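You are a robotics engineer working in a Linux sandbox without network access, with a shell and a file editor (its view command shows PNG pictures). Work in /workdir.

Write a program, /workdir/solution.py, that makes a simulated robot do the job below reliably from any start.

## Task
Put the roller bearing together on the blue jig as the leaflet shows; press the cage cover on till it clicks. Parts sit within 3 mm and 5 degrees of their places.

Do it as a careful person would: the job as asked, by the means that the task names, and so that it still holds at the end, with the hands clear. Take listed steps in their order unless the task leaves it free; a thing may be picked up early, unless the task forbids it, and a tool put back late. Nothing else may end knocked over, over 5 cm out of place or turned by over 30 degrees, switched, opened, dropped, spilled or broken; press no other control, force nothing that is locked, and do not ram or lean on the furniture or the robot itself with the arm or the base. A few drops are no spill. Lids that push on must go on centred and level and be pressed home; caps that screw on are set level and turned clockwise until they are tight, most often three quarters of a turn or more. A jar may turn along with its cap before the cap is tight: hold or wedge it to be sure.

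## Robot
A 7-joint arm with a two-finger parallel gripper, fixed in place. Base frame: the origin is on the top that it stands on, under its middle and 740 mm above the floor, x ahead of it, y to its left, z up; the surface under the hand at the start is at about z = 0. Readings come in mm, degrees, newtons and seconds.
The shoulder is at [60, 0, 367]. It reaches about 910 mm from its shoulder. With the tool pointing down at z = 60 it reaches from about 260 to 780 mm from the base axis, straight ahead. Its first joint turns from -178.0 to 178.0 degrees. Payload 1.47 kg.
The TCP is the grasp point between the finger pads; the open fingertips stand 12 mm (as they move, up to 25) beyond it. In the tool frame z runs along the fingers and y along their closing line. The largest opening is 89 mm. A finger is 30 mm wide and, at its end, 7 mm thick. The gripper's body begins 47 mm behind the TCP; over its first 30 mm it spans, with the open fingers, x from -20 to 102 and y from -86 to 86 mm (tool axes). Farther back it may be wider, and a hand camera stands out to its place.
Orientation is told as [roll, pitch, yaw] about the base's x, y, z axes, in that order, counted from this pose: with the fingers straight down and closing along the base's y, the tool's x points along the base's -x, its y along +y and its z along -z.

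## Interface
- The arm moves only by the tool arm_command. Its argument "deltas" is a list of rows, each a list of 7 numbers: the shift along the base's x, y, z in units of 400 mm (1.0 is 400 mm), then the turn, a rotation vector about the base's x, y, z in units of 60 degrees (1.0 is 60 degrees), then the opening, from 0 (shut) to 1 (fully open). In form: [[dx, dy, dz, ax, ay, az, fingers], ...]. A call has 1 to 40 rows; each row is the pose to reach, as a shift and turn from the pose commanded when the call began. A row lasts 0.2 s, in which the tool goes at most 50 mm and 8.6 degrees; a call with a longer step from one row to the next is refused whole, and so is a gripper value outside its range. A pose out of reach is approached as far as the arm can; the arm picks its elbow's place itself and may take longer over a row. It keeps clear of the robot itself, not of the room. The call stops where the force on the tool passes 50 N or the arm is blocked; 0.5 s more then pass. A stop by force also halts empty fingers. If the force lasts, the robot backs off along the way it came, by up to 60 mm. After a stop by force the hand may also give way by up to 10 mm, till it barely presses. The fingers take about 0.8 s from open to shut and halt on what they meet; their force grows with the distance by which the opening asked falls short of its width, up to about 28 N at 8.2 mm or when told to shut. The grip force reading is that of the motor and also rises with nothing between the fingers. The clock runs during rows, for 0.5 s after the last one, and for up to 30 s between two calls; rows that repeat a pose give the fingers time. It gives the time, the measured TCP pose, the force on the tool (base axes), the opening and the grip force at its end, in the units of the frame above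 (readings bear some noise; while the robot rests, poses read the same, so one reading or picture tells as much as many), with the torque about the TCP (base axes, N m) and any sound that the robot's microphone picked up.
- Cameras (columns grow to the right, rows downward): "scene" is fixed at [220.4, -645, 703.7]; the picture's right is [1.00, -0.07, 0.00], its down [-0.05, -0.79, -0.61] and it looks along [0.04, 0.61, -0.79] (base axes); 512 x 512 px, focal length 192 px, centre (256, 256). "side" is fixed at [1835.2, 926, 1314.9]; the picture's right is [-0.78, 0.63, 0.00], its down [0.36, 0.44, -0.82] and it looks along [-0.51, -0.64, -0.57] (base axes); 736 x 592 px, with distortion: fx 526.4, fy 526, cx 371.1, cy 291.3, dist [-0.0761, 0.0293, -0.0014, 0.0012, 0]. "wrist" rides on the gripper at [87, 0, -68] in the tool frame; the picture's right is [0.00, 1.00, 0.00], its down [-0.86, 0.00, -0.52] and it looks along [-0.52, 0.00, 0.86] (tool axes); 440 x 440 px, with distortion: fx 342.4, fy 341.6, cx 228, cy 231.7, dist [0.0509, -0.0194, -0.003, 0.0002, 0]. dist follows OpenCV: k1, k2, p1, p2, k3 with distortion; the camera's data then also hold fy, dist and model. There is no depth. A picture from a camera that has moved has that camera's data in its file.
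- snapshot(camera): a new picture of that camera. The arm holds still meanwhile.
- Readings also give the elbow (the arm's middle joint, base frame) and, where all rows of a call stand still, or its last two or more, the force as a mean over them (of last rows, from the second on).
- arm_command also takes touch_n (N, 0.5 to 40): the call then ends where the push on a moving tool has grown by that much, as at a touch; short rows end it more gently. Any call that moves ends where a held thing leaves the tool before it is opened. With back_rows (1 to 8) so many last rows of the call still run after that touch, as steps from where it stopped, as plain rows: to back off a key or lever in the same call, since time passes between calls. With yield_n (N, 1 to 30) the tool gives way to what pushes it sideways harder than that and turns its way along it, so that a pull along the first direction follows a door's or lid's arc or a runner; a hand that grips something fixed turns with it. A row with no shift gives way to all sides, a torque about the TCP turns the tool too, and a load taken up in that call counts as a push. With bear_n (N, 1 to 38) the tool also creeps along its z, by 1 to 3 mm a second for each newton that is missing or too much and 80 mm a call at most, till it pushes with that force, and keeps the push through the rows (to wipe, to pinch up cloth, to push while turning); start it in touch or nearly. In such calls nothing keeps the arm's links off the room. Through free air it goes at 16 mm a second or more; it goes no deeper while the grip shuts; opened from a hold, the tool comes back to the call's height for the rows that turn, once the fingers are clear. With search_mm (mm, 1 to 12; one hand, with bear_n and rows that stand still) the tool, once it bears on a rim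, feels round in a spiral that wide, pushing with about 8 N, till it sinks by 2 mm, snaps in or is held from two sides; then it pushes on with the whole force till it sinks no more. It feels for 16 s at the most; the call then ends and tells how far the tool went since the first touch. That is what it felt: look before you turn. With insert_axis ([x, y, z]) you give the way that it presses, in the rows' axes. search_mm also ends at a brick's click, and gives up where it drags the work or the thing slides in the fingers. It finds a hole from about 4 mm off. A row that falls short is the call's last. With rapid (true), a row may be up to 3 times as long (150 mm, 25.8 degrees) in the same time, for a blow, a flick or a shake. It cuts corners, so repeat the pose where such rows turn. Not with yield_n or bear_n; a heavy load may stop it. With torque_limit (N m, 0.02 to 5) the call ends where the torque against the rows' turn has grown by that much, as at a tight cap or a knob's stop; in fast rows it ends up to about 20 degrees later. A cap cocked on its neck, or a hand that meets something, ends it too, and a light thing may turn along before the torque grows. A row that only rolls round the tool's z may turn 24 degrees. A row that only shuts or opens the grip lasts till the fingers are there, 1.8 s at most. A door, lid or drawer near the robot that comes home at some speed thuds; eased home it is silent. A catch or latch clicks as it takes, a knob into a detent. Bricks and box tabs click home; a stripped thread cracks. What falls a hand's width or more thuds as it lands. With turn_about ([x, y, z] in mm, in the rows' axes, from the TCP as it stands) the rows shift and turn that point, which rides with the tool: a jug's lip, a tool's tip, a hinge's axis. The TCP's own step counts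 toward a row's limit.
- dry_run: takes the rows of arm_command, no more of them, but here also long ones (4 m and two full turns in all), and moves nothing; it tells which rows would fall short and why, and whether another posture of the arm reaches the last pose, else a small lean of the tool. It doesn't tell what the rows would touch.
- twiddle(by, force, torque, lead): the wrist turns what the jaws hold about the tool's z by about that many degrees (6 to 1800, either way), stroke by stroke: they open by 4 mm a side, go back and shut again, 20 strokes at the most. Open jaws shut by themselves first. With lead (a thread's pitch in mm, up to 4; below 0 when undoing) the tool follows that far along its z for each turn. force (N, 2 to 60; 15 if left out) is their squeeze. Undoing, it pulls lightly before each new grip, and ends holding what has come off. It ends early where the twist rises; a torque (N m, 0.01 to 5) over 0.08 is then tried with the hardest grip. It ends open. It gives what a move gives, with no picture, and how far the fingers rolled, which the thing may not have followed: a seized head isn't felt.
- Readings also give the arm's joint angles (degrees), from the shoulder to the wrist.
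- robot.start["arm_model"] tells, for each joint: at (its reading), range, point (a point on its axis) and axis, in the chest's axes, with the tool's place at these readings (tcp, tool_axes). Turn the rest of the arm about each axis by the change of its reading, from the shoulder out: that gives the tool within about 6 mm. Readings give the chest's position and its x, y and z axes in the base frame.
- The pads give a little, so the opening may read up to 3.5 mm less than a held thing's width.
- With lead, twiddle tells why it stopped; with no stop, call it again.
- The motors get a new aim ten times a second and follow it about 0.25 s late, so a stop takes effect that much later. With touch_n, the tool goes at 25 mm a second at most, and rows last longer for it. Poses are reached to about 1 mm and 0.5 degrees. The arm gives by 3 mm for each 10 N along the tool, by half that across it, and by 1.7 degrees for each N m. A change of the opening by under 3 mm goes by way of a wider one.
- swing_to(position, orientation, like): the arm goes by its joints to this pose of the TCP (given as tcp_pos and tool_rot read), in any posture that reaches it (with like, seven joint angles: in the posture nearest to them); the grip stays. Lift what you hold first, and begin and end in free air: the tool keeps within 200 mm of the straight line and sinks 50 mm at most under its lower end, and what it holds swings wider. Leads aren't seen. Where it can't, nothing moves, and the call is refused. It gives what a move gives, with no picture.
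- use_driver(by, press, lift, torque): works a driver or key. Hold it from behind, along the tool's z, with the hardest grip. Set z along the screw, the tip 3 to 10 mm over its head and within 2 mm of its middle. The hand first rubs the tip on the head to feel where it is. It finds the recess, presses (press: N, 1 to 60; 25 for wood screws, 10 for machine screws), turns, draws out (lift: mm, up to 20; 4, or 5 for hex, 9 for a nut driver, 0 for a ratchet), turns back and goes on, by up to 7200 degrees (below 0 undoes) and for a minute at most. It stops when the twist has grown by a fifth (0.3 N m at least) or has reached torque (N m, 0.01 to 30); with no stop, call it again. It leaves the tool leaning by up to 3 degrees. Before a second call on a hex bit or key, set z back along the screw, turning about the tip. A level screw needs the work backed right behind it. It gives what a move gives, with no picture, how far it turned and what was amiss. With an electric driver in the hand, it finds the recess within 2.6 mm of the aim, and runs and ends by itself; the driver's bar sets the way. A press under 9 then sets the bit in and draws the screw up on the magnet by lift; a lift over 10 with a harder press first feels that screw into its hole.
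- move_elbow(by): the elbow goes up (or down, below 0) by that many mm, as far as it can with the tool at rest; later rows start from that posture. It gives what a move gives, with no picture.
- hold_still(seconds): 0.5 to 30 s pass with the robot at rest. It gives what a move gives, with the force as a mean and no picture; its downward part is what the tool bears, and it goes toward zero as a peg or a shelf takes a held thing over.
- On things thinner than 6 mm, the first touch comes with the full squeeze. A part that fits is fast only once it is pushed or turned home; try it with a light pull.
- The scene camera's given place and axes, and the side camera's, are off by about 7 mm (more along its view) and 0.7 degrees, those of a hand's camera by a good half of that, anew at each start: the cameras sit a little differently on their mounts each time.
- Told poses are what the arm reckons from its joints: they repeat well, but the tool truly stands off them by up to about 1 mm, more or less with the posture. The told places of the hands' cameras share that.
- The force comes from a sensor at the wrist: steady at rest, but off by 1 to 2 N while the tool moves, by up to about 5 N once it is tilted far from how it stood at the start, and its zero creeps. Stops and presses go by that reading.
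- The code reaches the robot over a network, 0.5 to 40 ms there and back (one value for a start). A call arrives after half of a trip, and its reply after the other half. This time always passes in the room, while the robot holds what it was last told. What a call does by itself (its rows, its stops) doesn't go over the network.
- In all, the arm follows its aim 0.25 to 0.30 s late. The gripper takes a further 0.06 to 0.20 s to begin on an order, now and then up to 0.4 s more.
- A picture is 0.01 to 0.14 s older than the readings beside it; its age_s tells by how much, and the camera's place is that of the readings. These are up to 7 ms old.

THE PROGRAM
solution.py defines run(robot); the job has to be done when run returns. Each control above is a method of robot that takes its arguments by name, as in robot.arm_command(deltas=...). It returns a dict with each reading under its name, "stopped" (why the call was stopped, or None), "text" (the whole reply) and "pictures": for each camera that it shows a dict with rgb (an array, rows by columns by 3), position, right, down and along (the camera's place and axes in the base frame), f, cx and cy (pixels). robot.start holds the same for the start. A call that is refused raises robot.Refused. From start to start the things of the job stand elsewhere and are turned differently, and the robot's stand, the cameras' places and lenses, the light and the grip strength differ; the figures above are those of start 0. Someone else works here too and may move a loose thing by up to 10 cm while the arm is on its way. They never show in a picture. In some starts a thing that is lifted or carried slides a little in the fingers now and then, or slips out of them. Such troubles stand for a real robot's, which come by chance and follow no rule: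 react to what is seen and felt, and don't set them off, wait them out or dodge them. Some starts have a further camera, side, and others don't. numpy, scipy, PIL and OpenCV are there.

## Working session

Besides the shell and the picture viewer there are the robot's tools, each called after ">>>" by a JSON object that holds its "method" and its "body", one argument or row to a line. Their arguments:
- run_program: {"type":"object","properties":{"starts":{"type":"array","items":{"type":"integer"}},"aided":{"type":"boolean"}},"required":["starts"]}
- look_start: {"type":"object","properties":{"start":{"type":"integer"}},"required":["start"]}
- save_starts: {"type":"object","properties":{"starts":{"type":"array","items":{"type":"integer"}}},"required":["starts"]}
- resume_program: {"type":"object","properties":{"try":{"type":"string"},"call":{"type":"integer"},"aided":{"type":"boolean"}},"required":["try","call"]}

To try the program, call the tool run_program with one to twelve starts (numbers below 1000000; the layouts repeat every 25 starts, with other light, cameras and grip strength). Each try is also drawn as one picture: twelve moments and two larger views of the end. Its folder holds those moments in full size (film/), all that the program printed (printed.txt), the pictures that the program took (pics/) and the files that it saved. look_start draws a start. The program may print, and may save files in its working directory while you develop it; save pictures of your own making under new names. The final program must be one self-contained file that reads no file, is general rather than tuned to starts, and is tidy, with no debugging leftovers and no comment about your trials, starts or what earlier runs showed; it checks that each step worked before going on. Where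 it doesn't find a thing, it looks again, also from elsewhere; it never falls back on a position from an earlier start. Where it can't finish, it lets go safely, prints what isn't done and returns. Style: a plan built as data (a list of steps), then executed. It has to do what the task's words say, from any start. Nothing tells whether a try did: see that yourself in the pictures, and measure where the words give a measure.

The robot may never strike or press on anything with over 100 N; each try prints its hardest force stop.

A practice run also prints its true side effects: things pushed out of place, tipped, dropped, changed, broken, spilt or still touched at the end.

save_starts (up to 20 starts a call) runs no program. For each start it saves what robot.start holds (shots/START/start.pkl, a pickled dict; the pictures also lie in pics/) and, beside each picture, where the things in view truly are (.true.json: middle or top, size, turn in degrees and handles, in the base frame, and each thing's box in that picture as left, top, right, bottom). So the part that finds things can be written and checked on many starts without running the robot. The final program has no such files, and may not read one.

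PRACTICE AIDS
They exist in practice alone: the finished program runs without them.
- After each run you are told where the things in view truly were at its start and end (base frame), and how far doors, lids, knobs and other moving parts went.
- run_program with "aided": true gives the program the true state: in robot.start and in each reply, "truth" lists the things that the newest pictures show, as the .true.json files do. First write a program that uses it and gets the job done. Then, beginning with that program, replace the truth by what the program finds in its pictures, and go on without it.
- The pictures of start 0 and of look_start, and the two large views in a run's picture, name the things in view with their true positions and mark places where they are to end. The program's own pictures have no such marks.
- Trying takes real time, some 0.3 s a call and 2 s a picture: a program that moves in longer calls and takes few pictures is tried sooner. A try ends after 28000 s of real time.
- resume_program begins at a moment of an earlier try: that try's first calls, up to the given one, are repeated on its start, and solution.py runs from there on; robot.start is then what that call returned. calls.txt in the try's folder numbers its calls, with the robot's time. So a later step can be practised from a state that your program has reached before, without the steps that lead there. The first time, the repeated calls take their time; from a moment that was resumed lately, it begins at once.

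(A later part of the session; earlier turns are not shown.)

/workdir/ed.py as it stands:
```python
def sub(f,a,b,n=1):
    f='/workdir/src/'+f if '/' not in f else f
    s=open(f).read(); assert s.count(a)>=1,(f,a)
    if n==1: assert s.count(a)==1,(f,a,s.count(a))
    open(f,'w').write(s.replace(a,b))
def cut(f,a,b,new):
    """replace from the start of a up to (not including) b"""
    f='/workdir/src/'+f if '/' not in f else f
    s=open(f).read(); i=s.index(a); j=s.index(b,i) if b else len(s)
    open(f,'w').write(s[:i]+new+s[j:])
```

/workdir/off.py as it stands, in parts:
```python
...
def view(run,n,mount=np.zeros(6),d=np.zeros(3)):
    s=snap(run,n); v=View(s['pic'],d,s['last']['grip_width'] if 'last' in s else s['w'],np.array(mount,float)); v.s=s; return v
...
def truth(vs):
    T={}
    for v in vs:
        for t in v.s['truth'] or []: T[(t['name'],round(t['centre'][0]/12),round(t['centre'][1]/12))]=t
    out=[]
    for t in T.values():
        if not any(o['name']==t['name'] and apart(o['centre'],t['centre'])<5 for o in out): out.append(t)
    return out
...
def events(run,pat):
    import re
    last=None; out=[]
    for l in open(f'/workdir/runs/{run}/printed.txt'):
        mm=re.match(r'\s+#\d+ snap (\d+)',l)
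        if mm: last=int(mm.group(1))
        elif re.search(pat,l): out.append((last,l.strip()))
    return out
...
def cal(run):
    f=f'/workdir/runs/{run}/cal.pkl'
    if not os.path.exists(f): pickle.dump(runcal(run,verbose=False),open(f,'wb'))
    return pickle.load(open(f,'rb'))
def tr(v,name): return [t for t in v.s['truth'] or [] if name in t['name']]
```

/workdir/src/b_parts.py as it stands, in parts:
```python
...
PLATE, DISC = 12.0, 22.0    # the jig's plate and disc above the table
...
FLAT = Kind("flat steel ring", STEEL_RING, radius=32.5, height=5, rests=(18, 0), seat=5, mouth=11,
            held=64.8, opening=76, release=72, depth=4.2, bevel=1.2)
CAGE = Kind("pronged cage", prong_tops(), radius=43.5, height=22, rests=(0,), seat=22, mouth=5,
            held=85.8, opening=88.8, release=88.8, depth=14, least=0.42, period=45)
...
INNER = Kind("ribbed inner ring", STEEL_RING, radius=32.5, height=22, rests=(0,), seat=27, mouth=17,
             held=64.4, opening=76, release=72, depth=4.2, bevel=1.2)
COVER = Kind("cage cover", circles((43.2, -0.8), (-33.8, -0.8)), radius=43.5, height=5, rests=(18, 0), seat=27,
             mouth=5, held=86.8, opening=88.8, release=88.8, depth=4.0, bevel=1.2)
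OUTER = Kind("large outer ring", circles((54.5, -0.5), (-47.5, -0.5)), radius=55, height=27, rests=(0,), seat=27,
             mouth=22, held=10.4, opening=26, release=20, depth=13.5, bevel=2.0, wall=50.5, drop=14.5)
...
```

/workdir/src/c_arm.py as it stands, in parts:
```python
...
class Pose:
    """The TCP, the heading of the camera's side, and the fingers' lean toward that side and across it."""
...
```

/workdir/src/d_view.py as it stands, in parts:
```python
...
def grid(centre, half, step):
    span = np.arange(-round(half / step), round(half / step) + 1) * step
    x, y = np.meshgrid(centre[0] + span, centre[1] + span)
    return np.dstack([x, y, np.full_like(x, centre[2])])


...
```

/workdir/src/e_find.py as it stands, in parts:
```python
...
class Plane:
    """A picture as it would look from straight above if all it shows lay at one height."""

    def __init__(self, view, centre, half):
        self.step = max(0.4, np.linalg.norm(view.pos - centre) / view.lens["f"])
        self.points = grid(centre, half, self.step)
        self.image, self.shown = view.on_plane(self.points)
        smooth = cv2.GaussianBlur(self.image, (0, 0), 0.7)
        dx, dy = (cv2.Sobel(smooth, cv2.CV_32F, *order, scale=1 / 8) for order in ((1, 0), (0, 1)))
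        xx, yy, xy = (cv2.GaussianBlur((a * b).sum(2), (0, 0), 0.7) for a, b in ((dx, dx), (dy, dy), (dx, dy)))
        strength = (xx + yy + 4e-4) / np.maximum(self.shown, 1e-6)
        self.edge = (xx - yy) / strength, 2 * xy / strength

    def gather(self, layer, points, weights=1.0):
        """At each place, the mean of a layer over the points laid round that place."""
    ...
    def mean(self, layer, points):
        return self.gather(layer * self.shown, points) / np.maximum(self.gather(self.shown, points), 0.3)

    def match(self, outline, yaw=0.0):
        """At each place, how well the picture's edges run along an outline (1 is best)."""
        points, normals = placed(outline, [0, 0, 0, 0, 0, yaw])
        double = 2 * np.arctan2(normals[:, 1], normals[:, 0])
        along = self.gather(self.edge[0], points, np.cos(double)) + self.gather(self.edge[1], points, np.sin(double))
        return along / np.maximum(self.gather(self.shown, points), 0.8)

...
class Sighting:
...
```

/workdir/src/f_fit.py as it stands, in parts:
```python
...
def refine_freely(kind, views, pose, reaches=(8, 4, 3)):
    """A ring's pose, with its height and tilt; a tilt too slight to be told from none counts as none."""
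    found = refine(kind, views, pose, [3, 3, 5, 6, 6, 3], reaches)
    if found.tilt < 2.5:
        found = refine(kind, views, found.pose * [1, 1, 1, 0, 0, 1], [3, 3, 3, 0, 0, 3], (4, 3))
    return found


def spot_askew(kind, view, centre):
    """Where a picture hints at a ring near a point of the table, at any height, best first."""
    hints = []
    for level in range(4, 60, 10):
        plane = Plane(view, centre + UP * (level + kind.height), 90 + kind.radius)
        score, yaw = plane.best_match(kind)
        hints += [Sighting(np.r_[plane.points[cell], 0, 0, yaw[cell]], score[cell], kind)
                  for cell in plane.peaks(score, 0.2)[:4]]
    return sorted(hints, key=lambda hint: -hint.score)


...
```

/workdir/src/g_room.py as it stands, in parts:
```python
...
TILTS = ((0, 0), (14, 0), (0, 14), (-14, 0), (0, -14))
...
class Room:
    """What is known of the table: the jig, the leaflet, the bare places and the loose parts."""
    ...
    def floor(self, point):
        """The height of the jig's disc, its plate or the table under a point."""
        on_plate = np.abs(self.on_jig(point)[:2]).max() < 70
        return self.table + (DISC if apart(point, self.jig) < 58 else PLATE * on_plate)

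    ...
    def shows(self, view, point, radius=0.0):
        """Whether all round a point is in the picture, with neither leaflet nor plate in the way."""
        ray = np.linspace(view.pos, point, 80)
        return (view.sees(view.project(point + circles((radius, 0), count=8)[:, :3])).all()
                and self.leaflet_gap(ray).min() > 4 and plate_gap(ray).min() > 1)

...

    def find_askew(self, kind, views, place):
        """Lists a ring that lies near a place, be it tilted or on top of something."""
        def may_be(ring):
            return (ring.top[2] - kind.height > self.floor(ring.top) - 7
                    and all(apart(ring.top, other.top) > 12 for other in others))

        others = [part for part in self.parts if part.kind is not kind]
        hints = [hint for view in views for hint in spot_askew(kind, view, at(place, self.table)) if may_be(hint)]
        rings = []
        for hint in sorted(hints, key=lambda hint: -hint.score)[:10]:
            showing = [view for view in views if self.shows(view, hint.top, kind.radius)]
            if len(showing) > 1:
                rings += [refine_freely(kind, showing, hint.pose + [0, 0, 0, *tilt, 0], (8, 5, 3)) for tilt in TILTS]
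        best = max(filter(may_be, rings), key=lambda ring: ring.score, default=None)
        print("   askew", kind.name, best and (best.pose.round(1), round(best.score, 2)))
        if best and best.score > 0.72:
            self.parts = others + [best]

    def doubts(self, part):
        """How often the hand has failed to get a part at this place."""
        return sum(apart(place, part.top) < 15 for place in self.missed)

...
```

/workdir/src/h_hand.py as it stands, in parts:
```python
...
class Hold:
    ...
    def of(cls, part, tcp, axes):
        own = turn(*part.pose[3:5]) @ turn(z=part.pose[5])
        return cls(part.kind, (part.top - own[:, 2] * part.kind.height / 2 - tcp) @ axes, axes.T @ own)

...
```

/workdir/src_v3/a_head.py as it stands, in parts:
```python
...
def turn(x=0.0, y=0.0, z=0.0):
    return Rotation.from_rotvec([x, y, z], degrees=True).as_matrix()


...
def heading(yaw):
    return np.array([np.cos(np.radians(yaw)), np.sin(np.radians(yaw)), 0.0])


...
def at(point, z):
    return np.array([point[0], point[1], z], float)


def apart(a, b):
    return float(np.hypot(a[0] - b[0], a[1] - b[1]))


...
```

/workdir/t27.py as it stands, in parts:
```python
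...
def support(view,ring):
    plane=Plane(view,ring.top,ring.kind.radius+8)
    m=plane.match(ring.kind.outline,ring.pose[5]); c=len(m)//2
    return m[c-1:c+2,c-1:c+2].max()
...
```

```bash
cd /workdir && python - <<'EOF'
from ed import *
f='e_find.py'
sub(f,'''    """A picture as it would look from straight above if all it shows lay at one height."""

    def __init__(self, view, centre, half):
        self.step = max(0.4, np.linalg.norm(view.pos - centre) / view.lens["f"])
        self.points = grid(centre, half, self.step)
''','''    """A picture as it would look face on if all that it shows lay in one plane."""

    def __init__(self, view, centre, half, tilt=(0, 0)):
        self.step = max(0.4, np.linalg.norm(view.pos - centre) / view.lens["f"])
        self.points = centre + grid([0, 0, 0], half, self.step) @ turn(*tilt).T
''')
f='f_fit.py'
sub(f,'''def spot_askew(''','''def support(ring, views):
    """How well the pictures' edges run along a ring's outline; unlike the share of hits, grain adds nothing to it."""
    planes = (Plane(view, ring.top, ring.kind.radius + 8, ring.pose[3:5]) for view in views)
    matches = (plane.match(ring.kind.outline, ring.pose[5]) for plane in planes)
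    return float(np.mean([cv2.dilate(match, None)[len(match) // 2, len(match) // 2] for match in matches]))


def spot_askew(''')
f='g_room.py'
cut(f,'    def find_askew(','    def doubts(','''    def leaning_poses(self, kind):
        """Rough poses of a ring that leans on what stands on the jig."""
        rise = (DISC + self.built[1]) / 2
        for yaw, out in product(range(0, 360, 15), np.array([0.95, 1.3, 1.65]) * kind.radius):
            foot = self.jig[:3] + heading(yaw) * (out + 0.8 * kind.radius)
            top = at(self.jig[:3] + heading(yaw) * out, self.floor(foot) + rise + 0.85 * kind.height)
            yield np.r_[top, heading(yaw + 90)[:2] * np.degrees(np.arcsin(rise / kind.radius)), 0]

    def find_askew(self, kind, views, place):
        """Lists a ring that lies near a place, be it tilted or on top of something."""
        def fitted(poses, count):
            rings = []
            for pose in poses:
                showing = [view for view in views if self.shows(view, pose[:3], kind.radius)]
                if len(showing) > 1:
                    ring = refine_freely(kind, showing, pose, (9, 5, 3))
                    rings.append(replace(ring, score=support(ring, showing)))
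            rings = [ring for ring in rings if ring.top[2] - kind.height > self.floor(ring.top) - 7
                     and all(apart(ring.top, other.top) > 12 for other in others)]
            return sorted(rings, key=lambda ring: -ring.score)[:count]

        def rocked(rings):
            return [ring.pose + [0, 0, 0, *tilt, 0] for ring in rings for tilt in TILTS]

        others = [part for part in self.parts if part.kind is not kind]
        hints = [hint.pose for view in views for hint in spot_askew(kind, view, at(place, self.table))[:8]]
        if kind in (COVER, OUTER) and apart(place, self.jig) < 150:
            hints += self.leaning_poses(kind)
        best = fitted(rocked(fitted(hints, 8)), 1)
        print("   askew", kind.name, [(ring.pose.round(1).tolist(), round(ring.score, 2)) for ring in best])
        if best and best[0].score > kind.least - 0.08:
            self.parts = others + best

''')
EOF
cat > t25.py <<'EOF'
from off import *
import time,re
K={k.name:k for k in (FLAT,CAGE,INNER,COVER,OUTER)}
B={FLAT:(20,11),CAGE:(35.5,11),INNER:(46.5,22),COVER:(46.5,27),OUTER:(46.5,27)}
def room_for(run):
    off,jig,m,tc=cal(run); r=Room(jig,tc); r.front=np.array([5000.,0,0]); r.facing=180; return r,off,m
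cases=[]
for pat in sys.argv[1:]:
  for d in sorted(glob.glob(f'runs/{pat}*')):
    run=os.path.basename(d); seen=set()
    for n,l in events(run,'   askew'):
        kind=[k for nm,k in K.items() if nm in l][0]
        r,off,m=room_for(run); r.built=np.array(B[kind]); vs=[view(run,k,m,off) for k in (n-2,n-1,n)]
        t=tr(vs[1],kind.name); p=Pose.of(vs[1].tcp,vs[1].tool_axes); place=vs[1].tcp+heading(p.yaw)*40
        if t and apart(t[0]['centre'],place)>130: t=[]
        key=(kind.name,tuple(t[0]['centre']) if t else None)
        if key in seen or (t and not t[0]['tilt'] and os.environ.get('T')): continue
        seen.add(key)
        r.parts=[Sighting(np.r_[x['centre'][:2],x['foot_top_z'][1],0,0,0],1,K[x['name']]) for x in truth(vs) if x['name'] in K and x['name']!=kind.name and apart(x['centre'],r.jig)>10]
        t0=time.time(); print(run[-7:],n,[(x['centre'],x['tilt']) for x in t],end=' '); r.find_askew(kind,vs,place)
        if os.environ.get('V'): print(round(time.time()-t0,1))
EOF
time T=1 python t25.py 023
```

```text
tart300 123 []    askew ribbed inner ring [([483.6, -3.1, 54.9, -7.7, 23.4, 0.0], 0.57)]
tart300 135 [([461.0, 173.0, 30.0], 41)]    askew cage cover [([459.8, 172.7, 29.0, -27.5, -30.1, 0.0], 0.88)]
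tart303 37 []    askew pronged cage []
tart303 43 [([390.0, 212.0, 37.0], 5)]    askew pronged cage [([389.0, 212.7, 48.0, -1.5, -5.6, 0.3], 0.65)]
tart303 87 []    askew cage cover [([395.2, 197.3, 52.5, 11.7, -2.9, 0.0], 0.53)]
tart303 93 []    askew large outer ring [([401.5, 211.5, 43.3, -12.4, 0.8, 0.0], 0.86)]
tart305 37 []    askew pronged cage []
tart305 43 [([485.0, 217.0, 36.0], 4)]    askew pronged cage [([483.7, 217.5, 44.5, 0.9, -2.6, -2.3], 0.64)]
tart305 96 []    askew cage cover [([475.0, 215.0, 58.3, 5.7, -18.8, 0.0], 0.52)]
tart307 37 [([590.0, -210.0, 10.0], 13)]    askew flat steel ring [([589.5, -209.7, 11.5, 0.3, 13.9, 0.0], 0.95)]
tart307 96 [([515.0, -152.0, 38.0], 35)]    askew cage cover [([514.1, -150.9, 40.9, -34.8, 12.4, 0.0], 0.95)]
tart311 37 []    askew pronged cage []
tart311 91 []    askew cage cover [([545.6, 142.3, 60.2, 9.5, -17.0, 0.0], 0.5)]
tart311 105 [([608.0, 96.0, 27.0], 35)]    askew cage cover [([608.3, 94.4, 25.5, 25.5, 23.4, 0.0], 0.9)]
tart314 37 []    askew pronged cage [([431.1, -102.8, 61.0, -13.2, 2.1, 26.4], 0.11)]
tart314 43 [([437.0, -99.0, 37.0], 14)]    askew pronged cage [([435.7, -95.1, 47.7, -14.7, 1.7, 9.5], 0.6)]
real	1m13.191s
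user	1m13.042s
sys	0m0.112s
```

```bash
cd /workdir && ls && wc -l src/* && cat mk.sh && cat src/a_head.py src/b_parts.py src/c_arm.py
```

```text
__pycache__
body.py
cal0.py
cal1.py
chk1.py
dim0.py
ed.py
exp2lib.py
explib.py
lg.sh
mk.sh
mont.py
o0.txt
o1.txt
off.py
pics
pr.sh
pv.py
runs
sh.sh
shots
solution.py
src
src_v1
src_v2
src_v3
start0
summ.py
surv.pkl
sv.py
t1.py
t10.py
t11.py
t12.py
t13.py
t14.py
t15.py
t16.py
t17.py
t18.py
t19.py
t2.py
t20.py
t21.py
t22.py
t23.py
t24.py
t25.py
t26.py
t27.py
t3.py
t4.py
t5.py
t6.py
t7.py
t8.py
t9.py
tb.sh
tri.py
v
vis0.py
   55 src/a_head.py
   71 src/b_parts.py
  198 src/c_arm.py
   71 src/d_view.py
   76 src/dev.py
  103 src/e_find.py
  117 src/f_fit.py
  190 src/g_room.py
  271 src/h_hand.py
  299 src/i_job.py
 1451 total
#!/bin/bash
# mk.sh [final|body]
cd /workdir
if [ "$1" = final ]; then cat src/[a-z]_*.py > solution.py
elif [ "$1" = body ]; then cat src/[a-z]_*.py body.py src/dev.py > solution.py
else cat src/[a-z]_*.py src/dev.py > solution.py; fi
python -m py_compile solution.py && wc -l solution.py
"""Assembles the roller bearing on the blue jig, in the leaflet's order.

Lengths are in mm, angles in degrees and forces in newtons, in the base frame.
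"""
from dataclasses import dataclass, replace
from functools import cached_property
from itertools import product

import cv2
import numpy as np
from scipy.ndimage import gaussian_filter1d, map_coordinates
from scipy.optimize import least_squares
from scipy.spatial.transform import Rotation


class Trouble(Exception):
    """Something went wrong that another attempt may put right."""


# --------------------------------------------------------------------------- geometry

UP = np.array([0.0, 0.0, 1.0])
SHOULDER = np.array([60.0, 0.0, 367.0])


def turn(x=0.0, y=0.0, z=0.0):
    return Rotation.from_rotvec([x, y, z], degrees=True).as_matrix()


def turn_between(axes, other):
    return Rotation.from_matrix(other @ axes.T).as_rotvec(degrees=True)


def heading(yaw):
    return np.array([np.cos(np.radians(yaw)), np.sin(np.radians(yaw)), 0.0])


def bearing(vector):
    return float(np.degrees(np.arctan2(vector[1], vector[0])))


def wrap(angle, period=360.0):
    return (angle + period / 2) % period - period / 2


def at(point, z):
    return np.array([point[0], point[1], z], float)


def apart(a, b):
    return float(np.hypot(a[0] - b[0], a[1] - b[1]))


def azimuth(point):
    return bearing(point - SHOULDER)


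# --------------------------------------------------------------------------- the parts

PLATE, DISC = 12.0, 22.0    # the jig's plate and disc above the table
POST = 11.0                 # its post above the disc
PITCH = 37.5                # radius of the pockets' circle
CARRY = 58.0                # a carried part's underside above the table


def circles(*edges, count=48):
    """Outline of round edges (radius, height): rows of point and outward normal."""
    out = np.array([heading(a) for a in np.arange(count) * 360 / count])
    return np.vstack([np.c_[out * abs(radius) + UP * z, out * np.sign(radius)] for radius, z in edges])


def repeated(rows, count):
    one = np.array(rows, float).reshape(-1, 3)
    return np.vstack([(one @ turn(z=360 / count * k).T).reshape(-1, 6) for k in range(count)])


def prong_tops():
    """Outline of the cage's eight prongs, with a pocket at yaw 0."""
    rim = [np.r_[heading(a) * radius, heading(a) * side]
           for radius, side in ((43.5, 1), (33.6, -1)) for a in np.linspace(15.5, 29.5, 4)]
    pocket = [np.r_[heading(0) * PITCH + heading(a) * 9.2, -heading(a)] for a in (72, 90, 106, -72, -90, -106)]
    return repeated(rim + pocket, 8)


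def barrel_top():
    """Outline of the bright part of a roller that lies along x; the rest of it mirrors the table."""
    return repeated([(8.2, y, -4, 1, 0, 0) for y in np.linspace(-5.4, 5.4, 8)]
                    + [(x, 6.4, -4, 0, 1, 0) for x in np.linspace(-7, 7, 10)], 2)


@dataclass(frozen=True, eq=False)
class Kind:
    name: str
    outline: np.ndarray     # edges of the top face
    radius: float
    height: float
    rests: tuple            # heights of what it may lie on
    seat: float             # its top above the disc, once fitted
    mouth: float            # how far above its seat it meets the parts that guide it
    held: float             # the opening that the hand reads when holding it
    opening: float          # the opening with which the hand goes down on it
    release: float          # the opening with which the hand lets go of it
    depth: float            # how far below its top the fingertips take it
    bevel: float = 0.0      # width of the bevel on its edges
    least: float = 0.7      # the poorest match of its outline that counts as a sighting
    wall: float = 0.0       # radius at which its wall is taken, if not across
    drop: float = 0.0       # how far above its seat the fingers must let it slide on by itself
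    spare: float = 2.2      # how much higher it may stop and still settle when let go
    period: float = 0.0     # turn after which it looks the same, if not round


STEEL_RING = circles((32.1, -0.3), (-20.7, -0.4))
FLAT = Kind("flat steel ring", STEEL_RING, radius=32.5, height=5, rests=(18, 0), seat=5, mouth=11,
            held=64.8, opening=76, release=72, depth=4.2, bevel=1.2)
CAGE = Kind("pronged cage", prong_tops(), radius=43.5, height=22, rests=(0,), seat=22, mouth=5,
            held=85.8, opening=88.8, release=88.8, depth=14, least=0.42, period=45)
ROLLER = Kind("roller", circles((8.25, -0.5), count=40), radius=8.75, height=17, rests=(0, 4), seat=22, mouth=17,
              held=17.4, opening=30, release=24, depth=7.5, bevel=1.0, least=0.66, spare=8.5)
LYING = replace(ROLLER, outline=barrel_top(), height=17.5, depth=13, bevel=0.0, least=0.6, period=180)
INNER = Kind("ribbed inner ring", STEEL_RING, radius=32.5, height=22, rests=(0,), seat=27, mouth=17,
             held=64.4, opening=76, release=72, depth=4.2, bevel=1.2)
COVER = Kind("cage cover", circles((43.2, -0.8), (-33.8, -0.8)), radius=43.5, height=5, rests=(18, 0), seat=27,
             mouth=5, held=86.8, opening=88.8, release=88.8, depth=4.0, bevel=1.2)
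OUTER = Kind("large outer ring", circles((54.5, -0.5), (-47.5, -0.5)), radius=55, height=27, rests=(0,), seat=27,
             mouth=22, held=10.4, opening=26, release=20, depth=13.5, bevel=2.0, wall=50.5, drop=14.5)
ROLLERS = (ROLLER, LYING)


# --------------------------------------------------------------------------- the arm

WIDEST = 88.8
CAMERA_ON_TOOL = np.array([86.5, 0.0, -67.6])
CAMERA_AXES = turn(y=-31.15) @ turn(z=90)
FINGER = ((0, 11.5, 7.5), (12, 16, 10), (35, 17, 15), (58, 17, 30))     # back from the tip, half width, thickness
BODY = np.array([point for x, y, z in (((-20, 102), 86, (-47, -77)), ((-42, 108), 60, (-90, -130)),
                                       ((-50, 50), 50, (-170, -290)))
                 for point in product(np.linspace(*x, 7), np.linspace(-y, y, 9), np.linspace(*z, 2))])
DOWNWARD = np.diag([1.0, -1.0, -1.0])
REACH = 636.0           # from the shoulder to the wrist, with the elbow still a little bent


def tip_length(opening):
    """How far the fingertips stand beyond the TCP."""
    return float(np.interp(opening, [0, 10, 18, 30, 50, 65, 75, 86, WIDEST],
                           [24, 24.7, 25, 24.7, 22.8, 19.9, 17.1, 13.2, 12.1]))


def finger_points(opening, side):
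    return np.array([(x * half, side * (opening / 2 + y), tip_length(opening) - back)
                     for back, half, thick in FINGER for x in np.linspace(-1, 1, 5) for y in (0, thick)])


@dataclass
class Pose:
    """The TCP, the heading of the camera's side, and the fingers' lean toward that side and across it."""
    pos: np.ndarray
    yaw: float
    lean: float = 0.0
    roll: float = 0.0

    @classmethod
    def of(cls, pos, axes):
        yaw, pitch, roll = Rotation.from_matrix(axes @ DOWNWARD).as_euler("ZYX", degrees=True)
        return cls(pos, yaw, -pitch, roll)

    @cached_property
    def axes(self):
        return Rotation.from_euler("ZYX", [self.yaw, -self.lean, self.roll], degrees=True).as_matrix() @ DOWNWARD

    @property
    def spin(self):
        return wrap(self.yaw - azimuth(self.pos))

    @property
    def wrist(self):
        flange = self.pos - 247 * self.axes[:, 2]
        aside = np.cross(self.axes[:, 2], np.cross(SHOULDER - flange, self.axes[:, 2]))
        return flange + 76 * aside / np.linalg.norm(aside)

    @property
    def in_reach(self):
        return np.linalg.norm(self.wrist - SHOULDER) < REACH and abs(self.spin) < 166

    def moved(self, shift):
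        return replace(self, pos=self.pos + shift)

    def tilted(self, tilt, about):
        return Pose.of(about + turn(*tilt) @ (self.pos - about), turn(*tilt) @ self.axes)

    def back(self, distance):
        return self.moved(-distance * self.axes[:, 2])

    def at_least(self, z):
        return self.moved(UP * max(0, z - self.pos[2]))

    def differs(self, other):
        return np.linalg.norm(self.pos - other.pos) > 0.5 or np.abs(self.axes - other.axes).max() > 0.01

    def carry(self, points):
        return self.pos + points @ self.axes.T

    def fingers(self, opening):
        return self.carry(np.vstack([finger_points(opening, side) for side in (1, -1)]))

    def forearm(self):
        half = np.linalg.norm(self.wrist - SHOULDER) / 2
        elbow = (self.wrist + SHOULDER) / 2 + UP * np.sqrt(max(0, 322 ** 2 - half ** 2))
        return np.linspace(self.wrist, elbow, 8)


def outward(angle, radius, z, lean=0.0):
    return Pose(at(SHOULDER, z) + heading(angle) * radius, angle, lean)


def between(a, b, step=45.0):
    """Poses on the straight way from a to b, a row apart, within the last joint's range."""
    swing = wrap(azimuth(b.pos) - azimuth(a.pos)) + b.spin - a.spin
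    shift, turns = b.pos - a.pos, np.array([swing, b.lean - a.lean, b.roll - a.roll])
    angle = np.linalg.norm(turns) + abs(turns[2]) / 2
    count = int(max(1, np.ceil(np.linalg.norm(shift) / step), np.ceil(angle / 7.5)))
    return [Pose(a.pos + shift * k, *([a.yaw, a.lean, a.roll] + turns * k)) for k in np.arange(1, count + 1) / count]


class Arm:
    """Moves to poses in the base frame. Rows count from the pose last commanded, which is kept as the aim."""

    def __init__(self, robot):
        self.robot = robot
        self.reading = robot.start
        self.aim, self.aim_axes = self.tcp, self.axes
        self.opening = min(WIDEST, robot.start["grip_width"])
        self.held, self.clicks = 0.0, 0

    @property
    def tcp(self):
        return np.array(self.reading["tcp_pos"], float)

    @property
    def axes(self):
        told = Rotation.from_euler("xyz", self.reading["tool_rot"], degrees=True)
        return told.as_matrix() @ np.diag([-1.0, 1.0, -1.0])

    @property
    def pose(self):
        return Pose.of(self.aim, self.aim_axes)

    @property
    def width(self):
        return self.reading["grip_width"]

    @property
    def elbow_aside(self):
        return abs(self.reading["joint angles"][2]) > 30

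    def rows(self, poses):
        return [[*map(float, (pose.pos - self.aim) / 400), *map(float, turn_between(self.aim_axes, pose.axes) / 60),
                 self.opening / WIDEST] for pose in poses]

    def send(self, rows, **options):
        """Runs rows; tells whether they ran to their end."""
        self.reading = self.robot.arm_command(deltas=rows, **options)
        self.clicks += any(sound in str(self.reading.get("heard")) for sound in ("snap", "click"))
        if self.width < self.held - 3:
            self.held = 0.0
            self.trust_reading()
            raise Trouble("the part slipped out of the fingers")
        return not self.reading["stopped"] and not any("out of reach" in key for key in self.reading)

    def trust_reading(self, share=1.0):
        """Draws the aim toward the reading, so that errors in keeping it don't add up."""
        self.aim = self.aim + share * (self.tcp - self.aim)
        self.aim_axes = turn(*share * turn_between(self.aim_axes, self.axes)) @ self.aim_axes

    def can_follow(self, poses):
        rows = self.rows(poses[::-len(poses) // 20][::-1])
        try:
            return "fall short" not in self.robot.dry_run(deltas=rows)["text"]
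        except self.robot.Refused:
            return False

    def follow(self, poses):
        poses = poses + poses[-1:]
        for first in range(0, len(poses), 20):
            part = poses[first:first + 20]
            if not self.send(self.rows(part)):
                self.trust_reading()
                raise Trouble(f"the arm stopped on its way: {self.reading['stopped'] or 'out of reach'}")
            self.aim, self.aim_axes = part[-1].pos, part[-1].axes

    def move(self, pose, step=45.0):
        self.follow(between(self.pose, pose, step))

    def approach(self, pose):
        """Comes exactly to a pose close by. The joints ignore tiny steps, so each try has a short run-up."""
        for _ in range(3):
            self.follow(between(self.pose, pose.back(6), 12) + [pose.back(3), pose])
            miss = np.abs(self.tcp - pose.pos).max()
            self.trust_reading(0.4 if miss < 1 else 0.9)
            if miss < 0.45:
                break

    def press_to(self, pose, force=4.0):
        """Goes slowly to a pose close by, or till a touch; tells how far short of it the hand is."""
        length = np.linalg.norm(pose.pos - self.aim)
        way = (pose.pos - self.aim) / length
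        poses = between(self.pose, pose, length / max(1, length // 2.3) + 1e-6)
        done = self.send(self.rows(poses + poses[-1:]), touch_n=force)
        short = float((pose.pos - self.tcp) @ way)
        self.aim, self.aim_axes = pose.pos - way * (0 if done else short), pose.axes
        return short

    def grip(self, opening):
        self.opening, self.held = float(np.clip(opening, 0, WIDEST)), 0.0
        self.send([[0, 0, 0, 0, 0, 0, self.opening / WIDEST]])
        self.held = self.width if opening == 0 else 0.0

    def swing(self, pose):
        """Goes by the joints into the posture with the elbow up; for moves high in free air."""
        told = Rotation.from_matrix(pose.axes @ np.diag([-1.0, 1.0, -1.0])).as_euler("xyz", degrees=True)
        self.reading = self.robot.swing_to(position=pose.pos.tolist(), orientation=told.tolist(),
                                           like=[azimuth(pose.pos), 0, 0, 120, 0, 60, -pose.spin])
        self.aim, self.aim_axes = pose.pos, pose.axes
        if np.linalg.norm(self.tcp - self.aim) > 2:
            self.trust_reading()
```

```bash
cd /workdir && cat src/d_view.py src/e_find.py src/f_fit.py
```

```text
# --------------------------------------------------------------------------- pictures

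class View:
    """A wrist picture with its camera's pose, as brightness and two colour ratios (logarithms)."""

    def __init__(self, picture, offset, opening, mount):
        self.lens = picture
        told = np.array([picture["right"], picture["down"], picture["along"]], float).T
        self.told_axes = Rotation.from_matrix(told).as_matrix()
        self.told_pos = np.array(picture["position"], float) - offset
        self.tool_axes = self.told_axes @ CAMERA_AXES.T
        self.tcp = self.told_pos - self.tool_axes @ CAMERA_ON_TOOL
        red, green, blue = np.log(picture["rgb"].astype(np.float32) + 12).transpose(2, 0, 1)
        self.image = np.dstack([(red + green + blue) / 6, red - green, blue - green])
        self.mount(mount)
        self.open = self.beside_fingers(opening)

    def mount(self, error):
        """Corrects the told pose by the mount's error: a shift and a turn in the camera's axes."""
        self.pos = self.told_pos + self.told_axes @ error[:3]
        self.axes = self.told_axes @ turn(*error[3:])

    def project(self, points):
        local = (points - self.pos) @ self.axes
        x, y = np.moveaxis(np.clip(local[..., :2] / np.maximum(local[..., 2:], 1), -2, 2), -1, 0)
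        k1, k2, p1, p2, k3 = self.lens["dist"]
        r2 = np.minimum(x * x + y * y, 1.5)
        gain = 1 + r2 * (k1 + r2 * (k2 + r2 * k3))
        return np.stack([self.lens["f"] * (x * gain + 2 * p1 * x * y + p2 * (r2 + 2 * x * x)) + self.lens["cx"],
                         self.lens["fy"] * (y * gain + 2 * p2 * x * y + p1 * (r2 + 2 * y * y)) + self.lens["cy"]], -1)

    def beside_fingers(self, opening):
        """Mask of the pixels that the fingers leave free."""
        mask = np.zeros(self.image.shape[:2], np.uint8)
        mask[3:-3, 3:-3] = 1
        for side in (1, -1):
            corners = finger_points(opening - 1.4, side) + UP
            pixels = self.project(self.tcp + corners @ self.tool_axes.T)
            cv2.fillConvexPoly(mask, cv2.convexHull(pixels.round().astype(np.int32)), 0)
        return mask

    def sees(self, pixels):
        return map_coordinates(self.open, [pixels[..., 1], pixels[..., 0]], order=0) > 0

    def on_plane(self, points):
        """The picture at a grid of points, and which of them it shows."""
        pixels = self.project(points).astype(np.float32)
        return (cv2.remap(self.image, pixels, None, cv2.INTER_LINEAR, borderMode=cv2.BORDER_REPLICATE),
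                cv2.remap(self.open, pixels, None, cv2.INTER_NEAREST).astype(np.float32))

    def meets(self, point, z):
        """Where the line of sight through a point has the height z."""
        return self.pos + (point - self.pos) * (z - self.pos[2]) / (point[2] - self.pos[2])

    def aim(self, z):
        """The point at height z in the middle of the picture."""
        return self.meets(self.pos + self.axes[:, 2], z)


def grid(centre, half, step):
    span = np.arange(-round(half / step), round(half / step) + 1) * step
    x, y = np.meshgrid(centre[0] + span, centre[1] + span)
    return np.dstack([x, y, np.full_like(x, centre[2])])


def placed(outline, pose):
    """Points and normals of an outline at a pose: x, y, z, tilt about x and y, yaw."""
    axes = turn(pose[3], pose[4]) @ turn(z=pose[5])
    return outline[:, :3] @ axes.T + pose[:3], outline[:, 3:] @ axes.T


# --------------------------------------------------------------------------- finding things

# Colour ratios of the materials, counted from the table's, which takes out the light's cast.
TABLE, STEEL, WOOD, BLUE = (0, 0), (0.31, 0.16), (0.52, -0.12), (-0.09, 0.6)


def likeness(colours, material, spread=0.11):
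    return np.exp(-np.sum((colours - np.float32(material)) ** 2, -1) / (2 * spread ** 2))


class Plane:
    """A picture as it would look face on if all that it shows lay in one plane."""

    def __init__(self, view, centre, half, tilt=(0, 0)):
        self.step = max(0.4, np.linalg.norm(view.pos - centre) / view.lens["f"])
        self.points = centre + grid([0, 0, 0], half, self.step) @ turn(*tilt).T
        self.image, self.shown = view.on_plane(self.points)
        smooth = cv2.GaussianBlur(self.image, (0, 0), 0.7)
        dx, dy = (cv2.Sobel(smooth, cv2.CV_32F, *order, scale=1 / 8) for order in ((1, 0), (0, 1)))
        xx, yy, xy = (cv2.GaussianBlur((a * b).sum(2), (0, 0), 0.7) for a, b in ((dx, dx), (dy, dy), (dx, dy)))
        strength = (xx + yy + 4e-4) / np.maximum(self.shown, 1e-6)
        self.edge = (xx - yy) / strength, 2 * xy / strength

    def gather(self, layer, points, weights=1.0):
        """At each place, the mean of a layer over the points laid round that place."""
        reach = int(np.abs(points[:, :2]).max() / self.step) + 2
        kernel = np.zeros((2 * reach + 1,) * 2, np.float32)
        cell, rest = np.divmod(points[:, :2] / self.step + reach, 1)
        for corner in product((0, 1), repeat=2):
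            share = np.prod(np.where(corner, rest, 1 - rest), 1)
            np.add.at(kernel, tuple((cell + corner).astype(int).T[::-1]), weights * share / len(points))
        return cv2.filter2D(layer, -1, kernel, borderType=cv2.BORDER_CONSTANT)

    def mean(self, layer, points):
        return self.gather(layer * self.shown, points) / np.maximum(self.gather(self.shown, points), 0.3)

    def match(self, outline, yaw=0.0):
        """At each place, how well the picture's edges run along an outline (1 is best)."""
        points, normals = placed(outline, [0, 0, 0, 0, 0, yaw])
        double = 2 * np.arctan2(normals[:, 1], normals[:, 0])
        along = self.gather(self.edge[0], points, np.cos(double)) + self.gather(self.edge[1], points, np.sin(double))
        return along / np.maximum(self.gather(self.shown, points), 0.8)

    def best_match(self, kind):
        """At each place, the best match of a kind of part, and the yaw that gives it."""
        yaws = np.arange(0, kind.period, min(10, kind.period / 9)) if kind.period else np.zeros(1)
        scores = np.array([self.match(kind.outline, yaw) for yaw in yaws])
        return scores.max(0), yaws[scores.argmax(0)]

    def peaks(self, score, least):
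        tops = (score == cv2.dilate(score, np.ones((9, 9)))) & (score > least)
        return sorted(zip(*np.nonzero(tops)), key=lambda cell: -score[cell])[:40]


@dataclass(eq=False)
class Sighting:
    pose: np.ndarray        # of the top face: x, y, z, tilt about x and y, yaw
    score: float
    kind: Kind = None

    @property
    def top(self):
        return self.pose[:3]

    @property
    def tilt(self):
        return float(np.hypot(*self.pose[3:5]))


def spot_jig(view):
    """The jig's dark disc with the white post, or None."""
    plane = Plane(view, view.aim(DISC), 300)
    score = plane.match(circles((58, 0), count=120))
    light = plane.image[..., 0]
    post = plane.mean(light, circles((4, 0), (9, 0))) - plane.mean(light, circles((35, 0), (50, 0)))
    cells = plane.peaks(score * (post > 0.1), 0.5)
    return Sighting(np.r_[plane.points[cells[0]], 0, 0, 0], score[cells[0]]) if cells else None


def spot(kind, view, centre, half, table_colour):
    """Where a picture shows this kind of part with its top at the height of centre, best first."""
    plane = Plane(view, centre, half + kind.radius + 14)
    colours = plane.image[..., 1:] - table_colour
    score, yaw = plane.best_match(kind)
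    if kind in ROLLERS:
        score *= plane.mean(likeness(colours, STEEL), circles((2, 0), (5, 0))) > 0.4
        score *= plane.mean(likeness(colours, STEEL), circles((13, 0))) < 0.5
    elif kind in (FLAT, INNER, COVER) and half > 100:
        beside = circles((16, 0), (26, 0)) if kind is COVER else circles((38, 0), (43, 0))
        on_wood = plane.mean(likeness(colours, WOOD), beside) > 0.3
        score *= on_wood == (centre[2] - kind.height > 9)
    return [Sighting(np.r_[plane.points[cell], 0, 0, yaw[cell]], score[cell], kind)
            for cell in plane.peaks(score, kind.least) if apart(plane.points[cell], centre) < half * 1.42]


def jig_yaw(view, disc, table_colour):
    """The heading of the edges of the jig's square blue plate."""
    angles = np.arange(0.0, 360.0)
    ring = np.array([disc - UP * 10 + heading(angle) * 74 for angle in angles])
    image, shown = view.on_plane(ring[None])
    blue = (shown * likeness(image[..., 1:] - table_colour, BLUE, 0.25))[0]
    return wrap(np.degrees(np.angle(blue @ np.exp(4j * np.radians(angles)))) / 4 + 45, 90)


# --------------------------------------------------------------------------- measuring things

def trace(view, points, normals, reach):
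    """Pixels of the strongest edge within reach of each outline point, their normals, and which are clear."""
    pixels = view.project(points)
    along = view.project(points + 0.01 * np.cross(normals, UP)) - pixels
    across = np.c_[-along[:, 1], along[:, 0]] / (np.linalg.norm(along, axis=1, keepdims=True) + 1e-12)
    across *= np.sign(np.sum(across * (view.project(points + 0.01 * normals) - pixels), 1, keepdims=True))
    steps = np.arange(-reach - 2, reach + 2.1, 0.25)
    line = pixels[:, None] + steps[:, None] * across[:, None]
    profile = cv2.remap(view.image, line.astype(np.float32), None, cv2.INTER_LINEAR)
    slope = 4 * np.linalg.norm(gaussian_filter1d(profile, 2.5, axis=1, order=1, mode="nearest"), axis=2)
    crest = (slope >= np.roll(slope, 1, 1)) & (slope > np.roll(slope, -1, 1)) & (np.abs(steps) <= reach)
    best = np.argmax(crest * slope * np.exp(-0.5 * (steps / reach) ** 2), 1).clip(1, len(steps) - 2)
    before, peak, after = (slope[np.arange(len(best)), best + k] for k in (-1, 0, 1))
    shift = steps[best] + np.clip((before - after) / np.minimum(before - 2 * peak + after, -1e-9) / 8, -0.25, 0.25)
    shown = view.sees(line[:, 0]) & view.sees(line[:, -1])
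    return pixels + shift[:, None] * across, across, shown, crest.any(1) & (peak > 0.02)


def fit_edges(views, model, start, spread, reaches, bevel=0.0):
    """Adjusts a model's figures till its outline lies on the edges; also tells the share that does.

    Where a bevel shows as two edges, either may be the stronger, so such points count for less.
    """
    start, spread = np.r_[start, 0.0], np.r_[spread, 0.15]
    free = spread > 0

    def figures(change):
        full = start.copy()
        full[free] += change * spread[free]
        return full

    def misses(change):
        *now, blur = figures(change)
        return np.concatenate([np.sum((edge - view.project(model(np.array(now), view)[0])) * across, 1) - blur
                               for view, (edge, across, _, _) in zip(views, traced)])

    change = np.zeros(free.sum())
    for reach in reaches:
        traced, doubt = [], []
        for view in views:
            points, normals = model(figures(change)[:-1], view)
            traced.append(trace(view, points, normals, reach))
            width = view.project(points + bevel * (normals - UP)) - view.project(points)
            doubt.append(np.abs(np.sum(width * traced[-1][1], 1)))
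        shown, clear = (np.concatenate([one[k] for one in traced]) for k in (2, 3))
        doubt = np.concatenate(doubt)
        weight = shown * clear / (1 + doubt ** 2)
        change = least_squares(lambda c: np.r_[misses(c) * weight, c * 0.4], change,
                               loss="soft_l1", f_scale=0.4, max_nfev=12).x
    hits = shown & clear & (np.abs(misses(change)) < 1 + doubt / 2)
    return figures(change)[:-1], float(hits.sum() / max(shown.sum(), 0.3 * len(shown)))


def refine(kind, views, pose, spread, reaches=(5, 3, 3)):
    """A part's exact pose, from a guess and how far off each of its figures may be."""
    spread = np.multiply(spread, [1, 1, 1, 1, 1, kind.period > 0])
    found = fit_edges(views, lambda now, view: placed(kind.outline, now), pose, spread, reaches, kind.bevel)
    return Sighting(*found, kind)


def refine_freely(kind, views, pose, reaches=(8, 4, 3)):
    """A ring's pose, with its height and tilt; a tilt too slight to be told from none counts as none."""
    found = refine(kind, views, pose, [3, 3, 5, 6, 6, 3], reaches)
    if found.tilt < 2.5:
        found = refine(kind, views, found.pose * [1, 1, 1, 0, 0, 1], [3, 3, 3, 0, 0, 3], (4, 3))
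    return found


def support(ring, views):
    """How well the pictures' edges run along a ring's outline; unlike the share of hits, grain adds nothing to it."""
    planes = (Plane(view, ring.top, ring.kind.radius + 8, ring.pose[3:5]) for view in views)
    matches = (plane.match(ring.kind.outline, ring.pose[5]) for plane in planes)
    return float(np.mean([cv2.dilate(match, None)[len(match) // 2, len(match) // 2] for match in matches]))


def spot_askew(kind, view, centre):
    """Where a picture hints at a ring near a point of the table, at any height, best first."""
    hints = []
    for level in range(4, 60, 10):
        plane = Plane(view, centre + UP * (level + kind.height), 90 + kind.radius)
        score, yaw = plane.best_match(kind)
        hints += [Sighting(np.r_[plane.points[cell], 0, 0, yaw[cell]], score[cell], kind)
                  for cell in plane.peaks(score, 0.2)[:4]]
    return sorted(hints, key=lambda hint: -hint.score)


def shows_roller(view, top):
    """Whether a roller's round, even end face is at this place."""
    found = refine(ROLLER, [view], np.r_[top, 0, 0, 0], [1, 1, 0, 0, 0, 0], (3, 2))
    face, _ = view.on_plane(placed(circles((2, 0), (4, 0), (6, 0)), found.pose)[0][None])
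    return found.score > 0.55 and face[0].std(0).sum() < 0.12


JIG_EDGES = np.vstack([circles((19.6, 8.9), (57.8, -1.15)),
                       repeated([[69.25, y, -11.5, 1, 0, 0] for y in np.linspace(-60, 60, 12)], 4)])
JIG_SIDES = np.repeat([8.9, 7.85, 8.0], 48)


def jig_outline(disc, view):
    """The silhouettes of post, disc and plate, for the pose of the disc's top."""
    points, normals = placed(JIG_EDGES, disc)
    facing = np.sum(normals * (view.pos - points), 1) > 0
    return points - np.outer(facing * JIG_SIDES, UP), normals


def calibrate(views, disc, mount, reaches):
    """The pose of the jig's disc, whose height is known, and the error of the camera's mount."""
    def model(now, view):
        view.mount(now[6:])
        return jig_outline(now[:6], view)

    found, share = fit_edges(views, model, np.r_[disc, mount], [5, 5, 0, 0, 0, 3, 6, 6, 8, 0.7, 0.7, 0.7], reaches)
    return Sighting(found[:6], share), found[6:]
```

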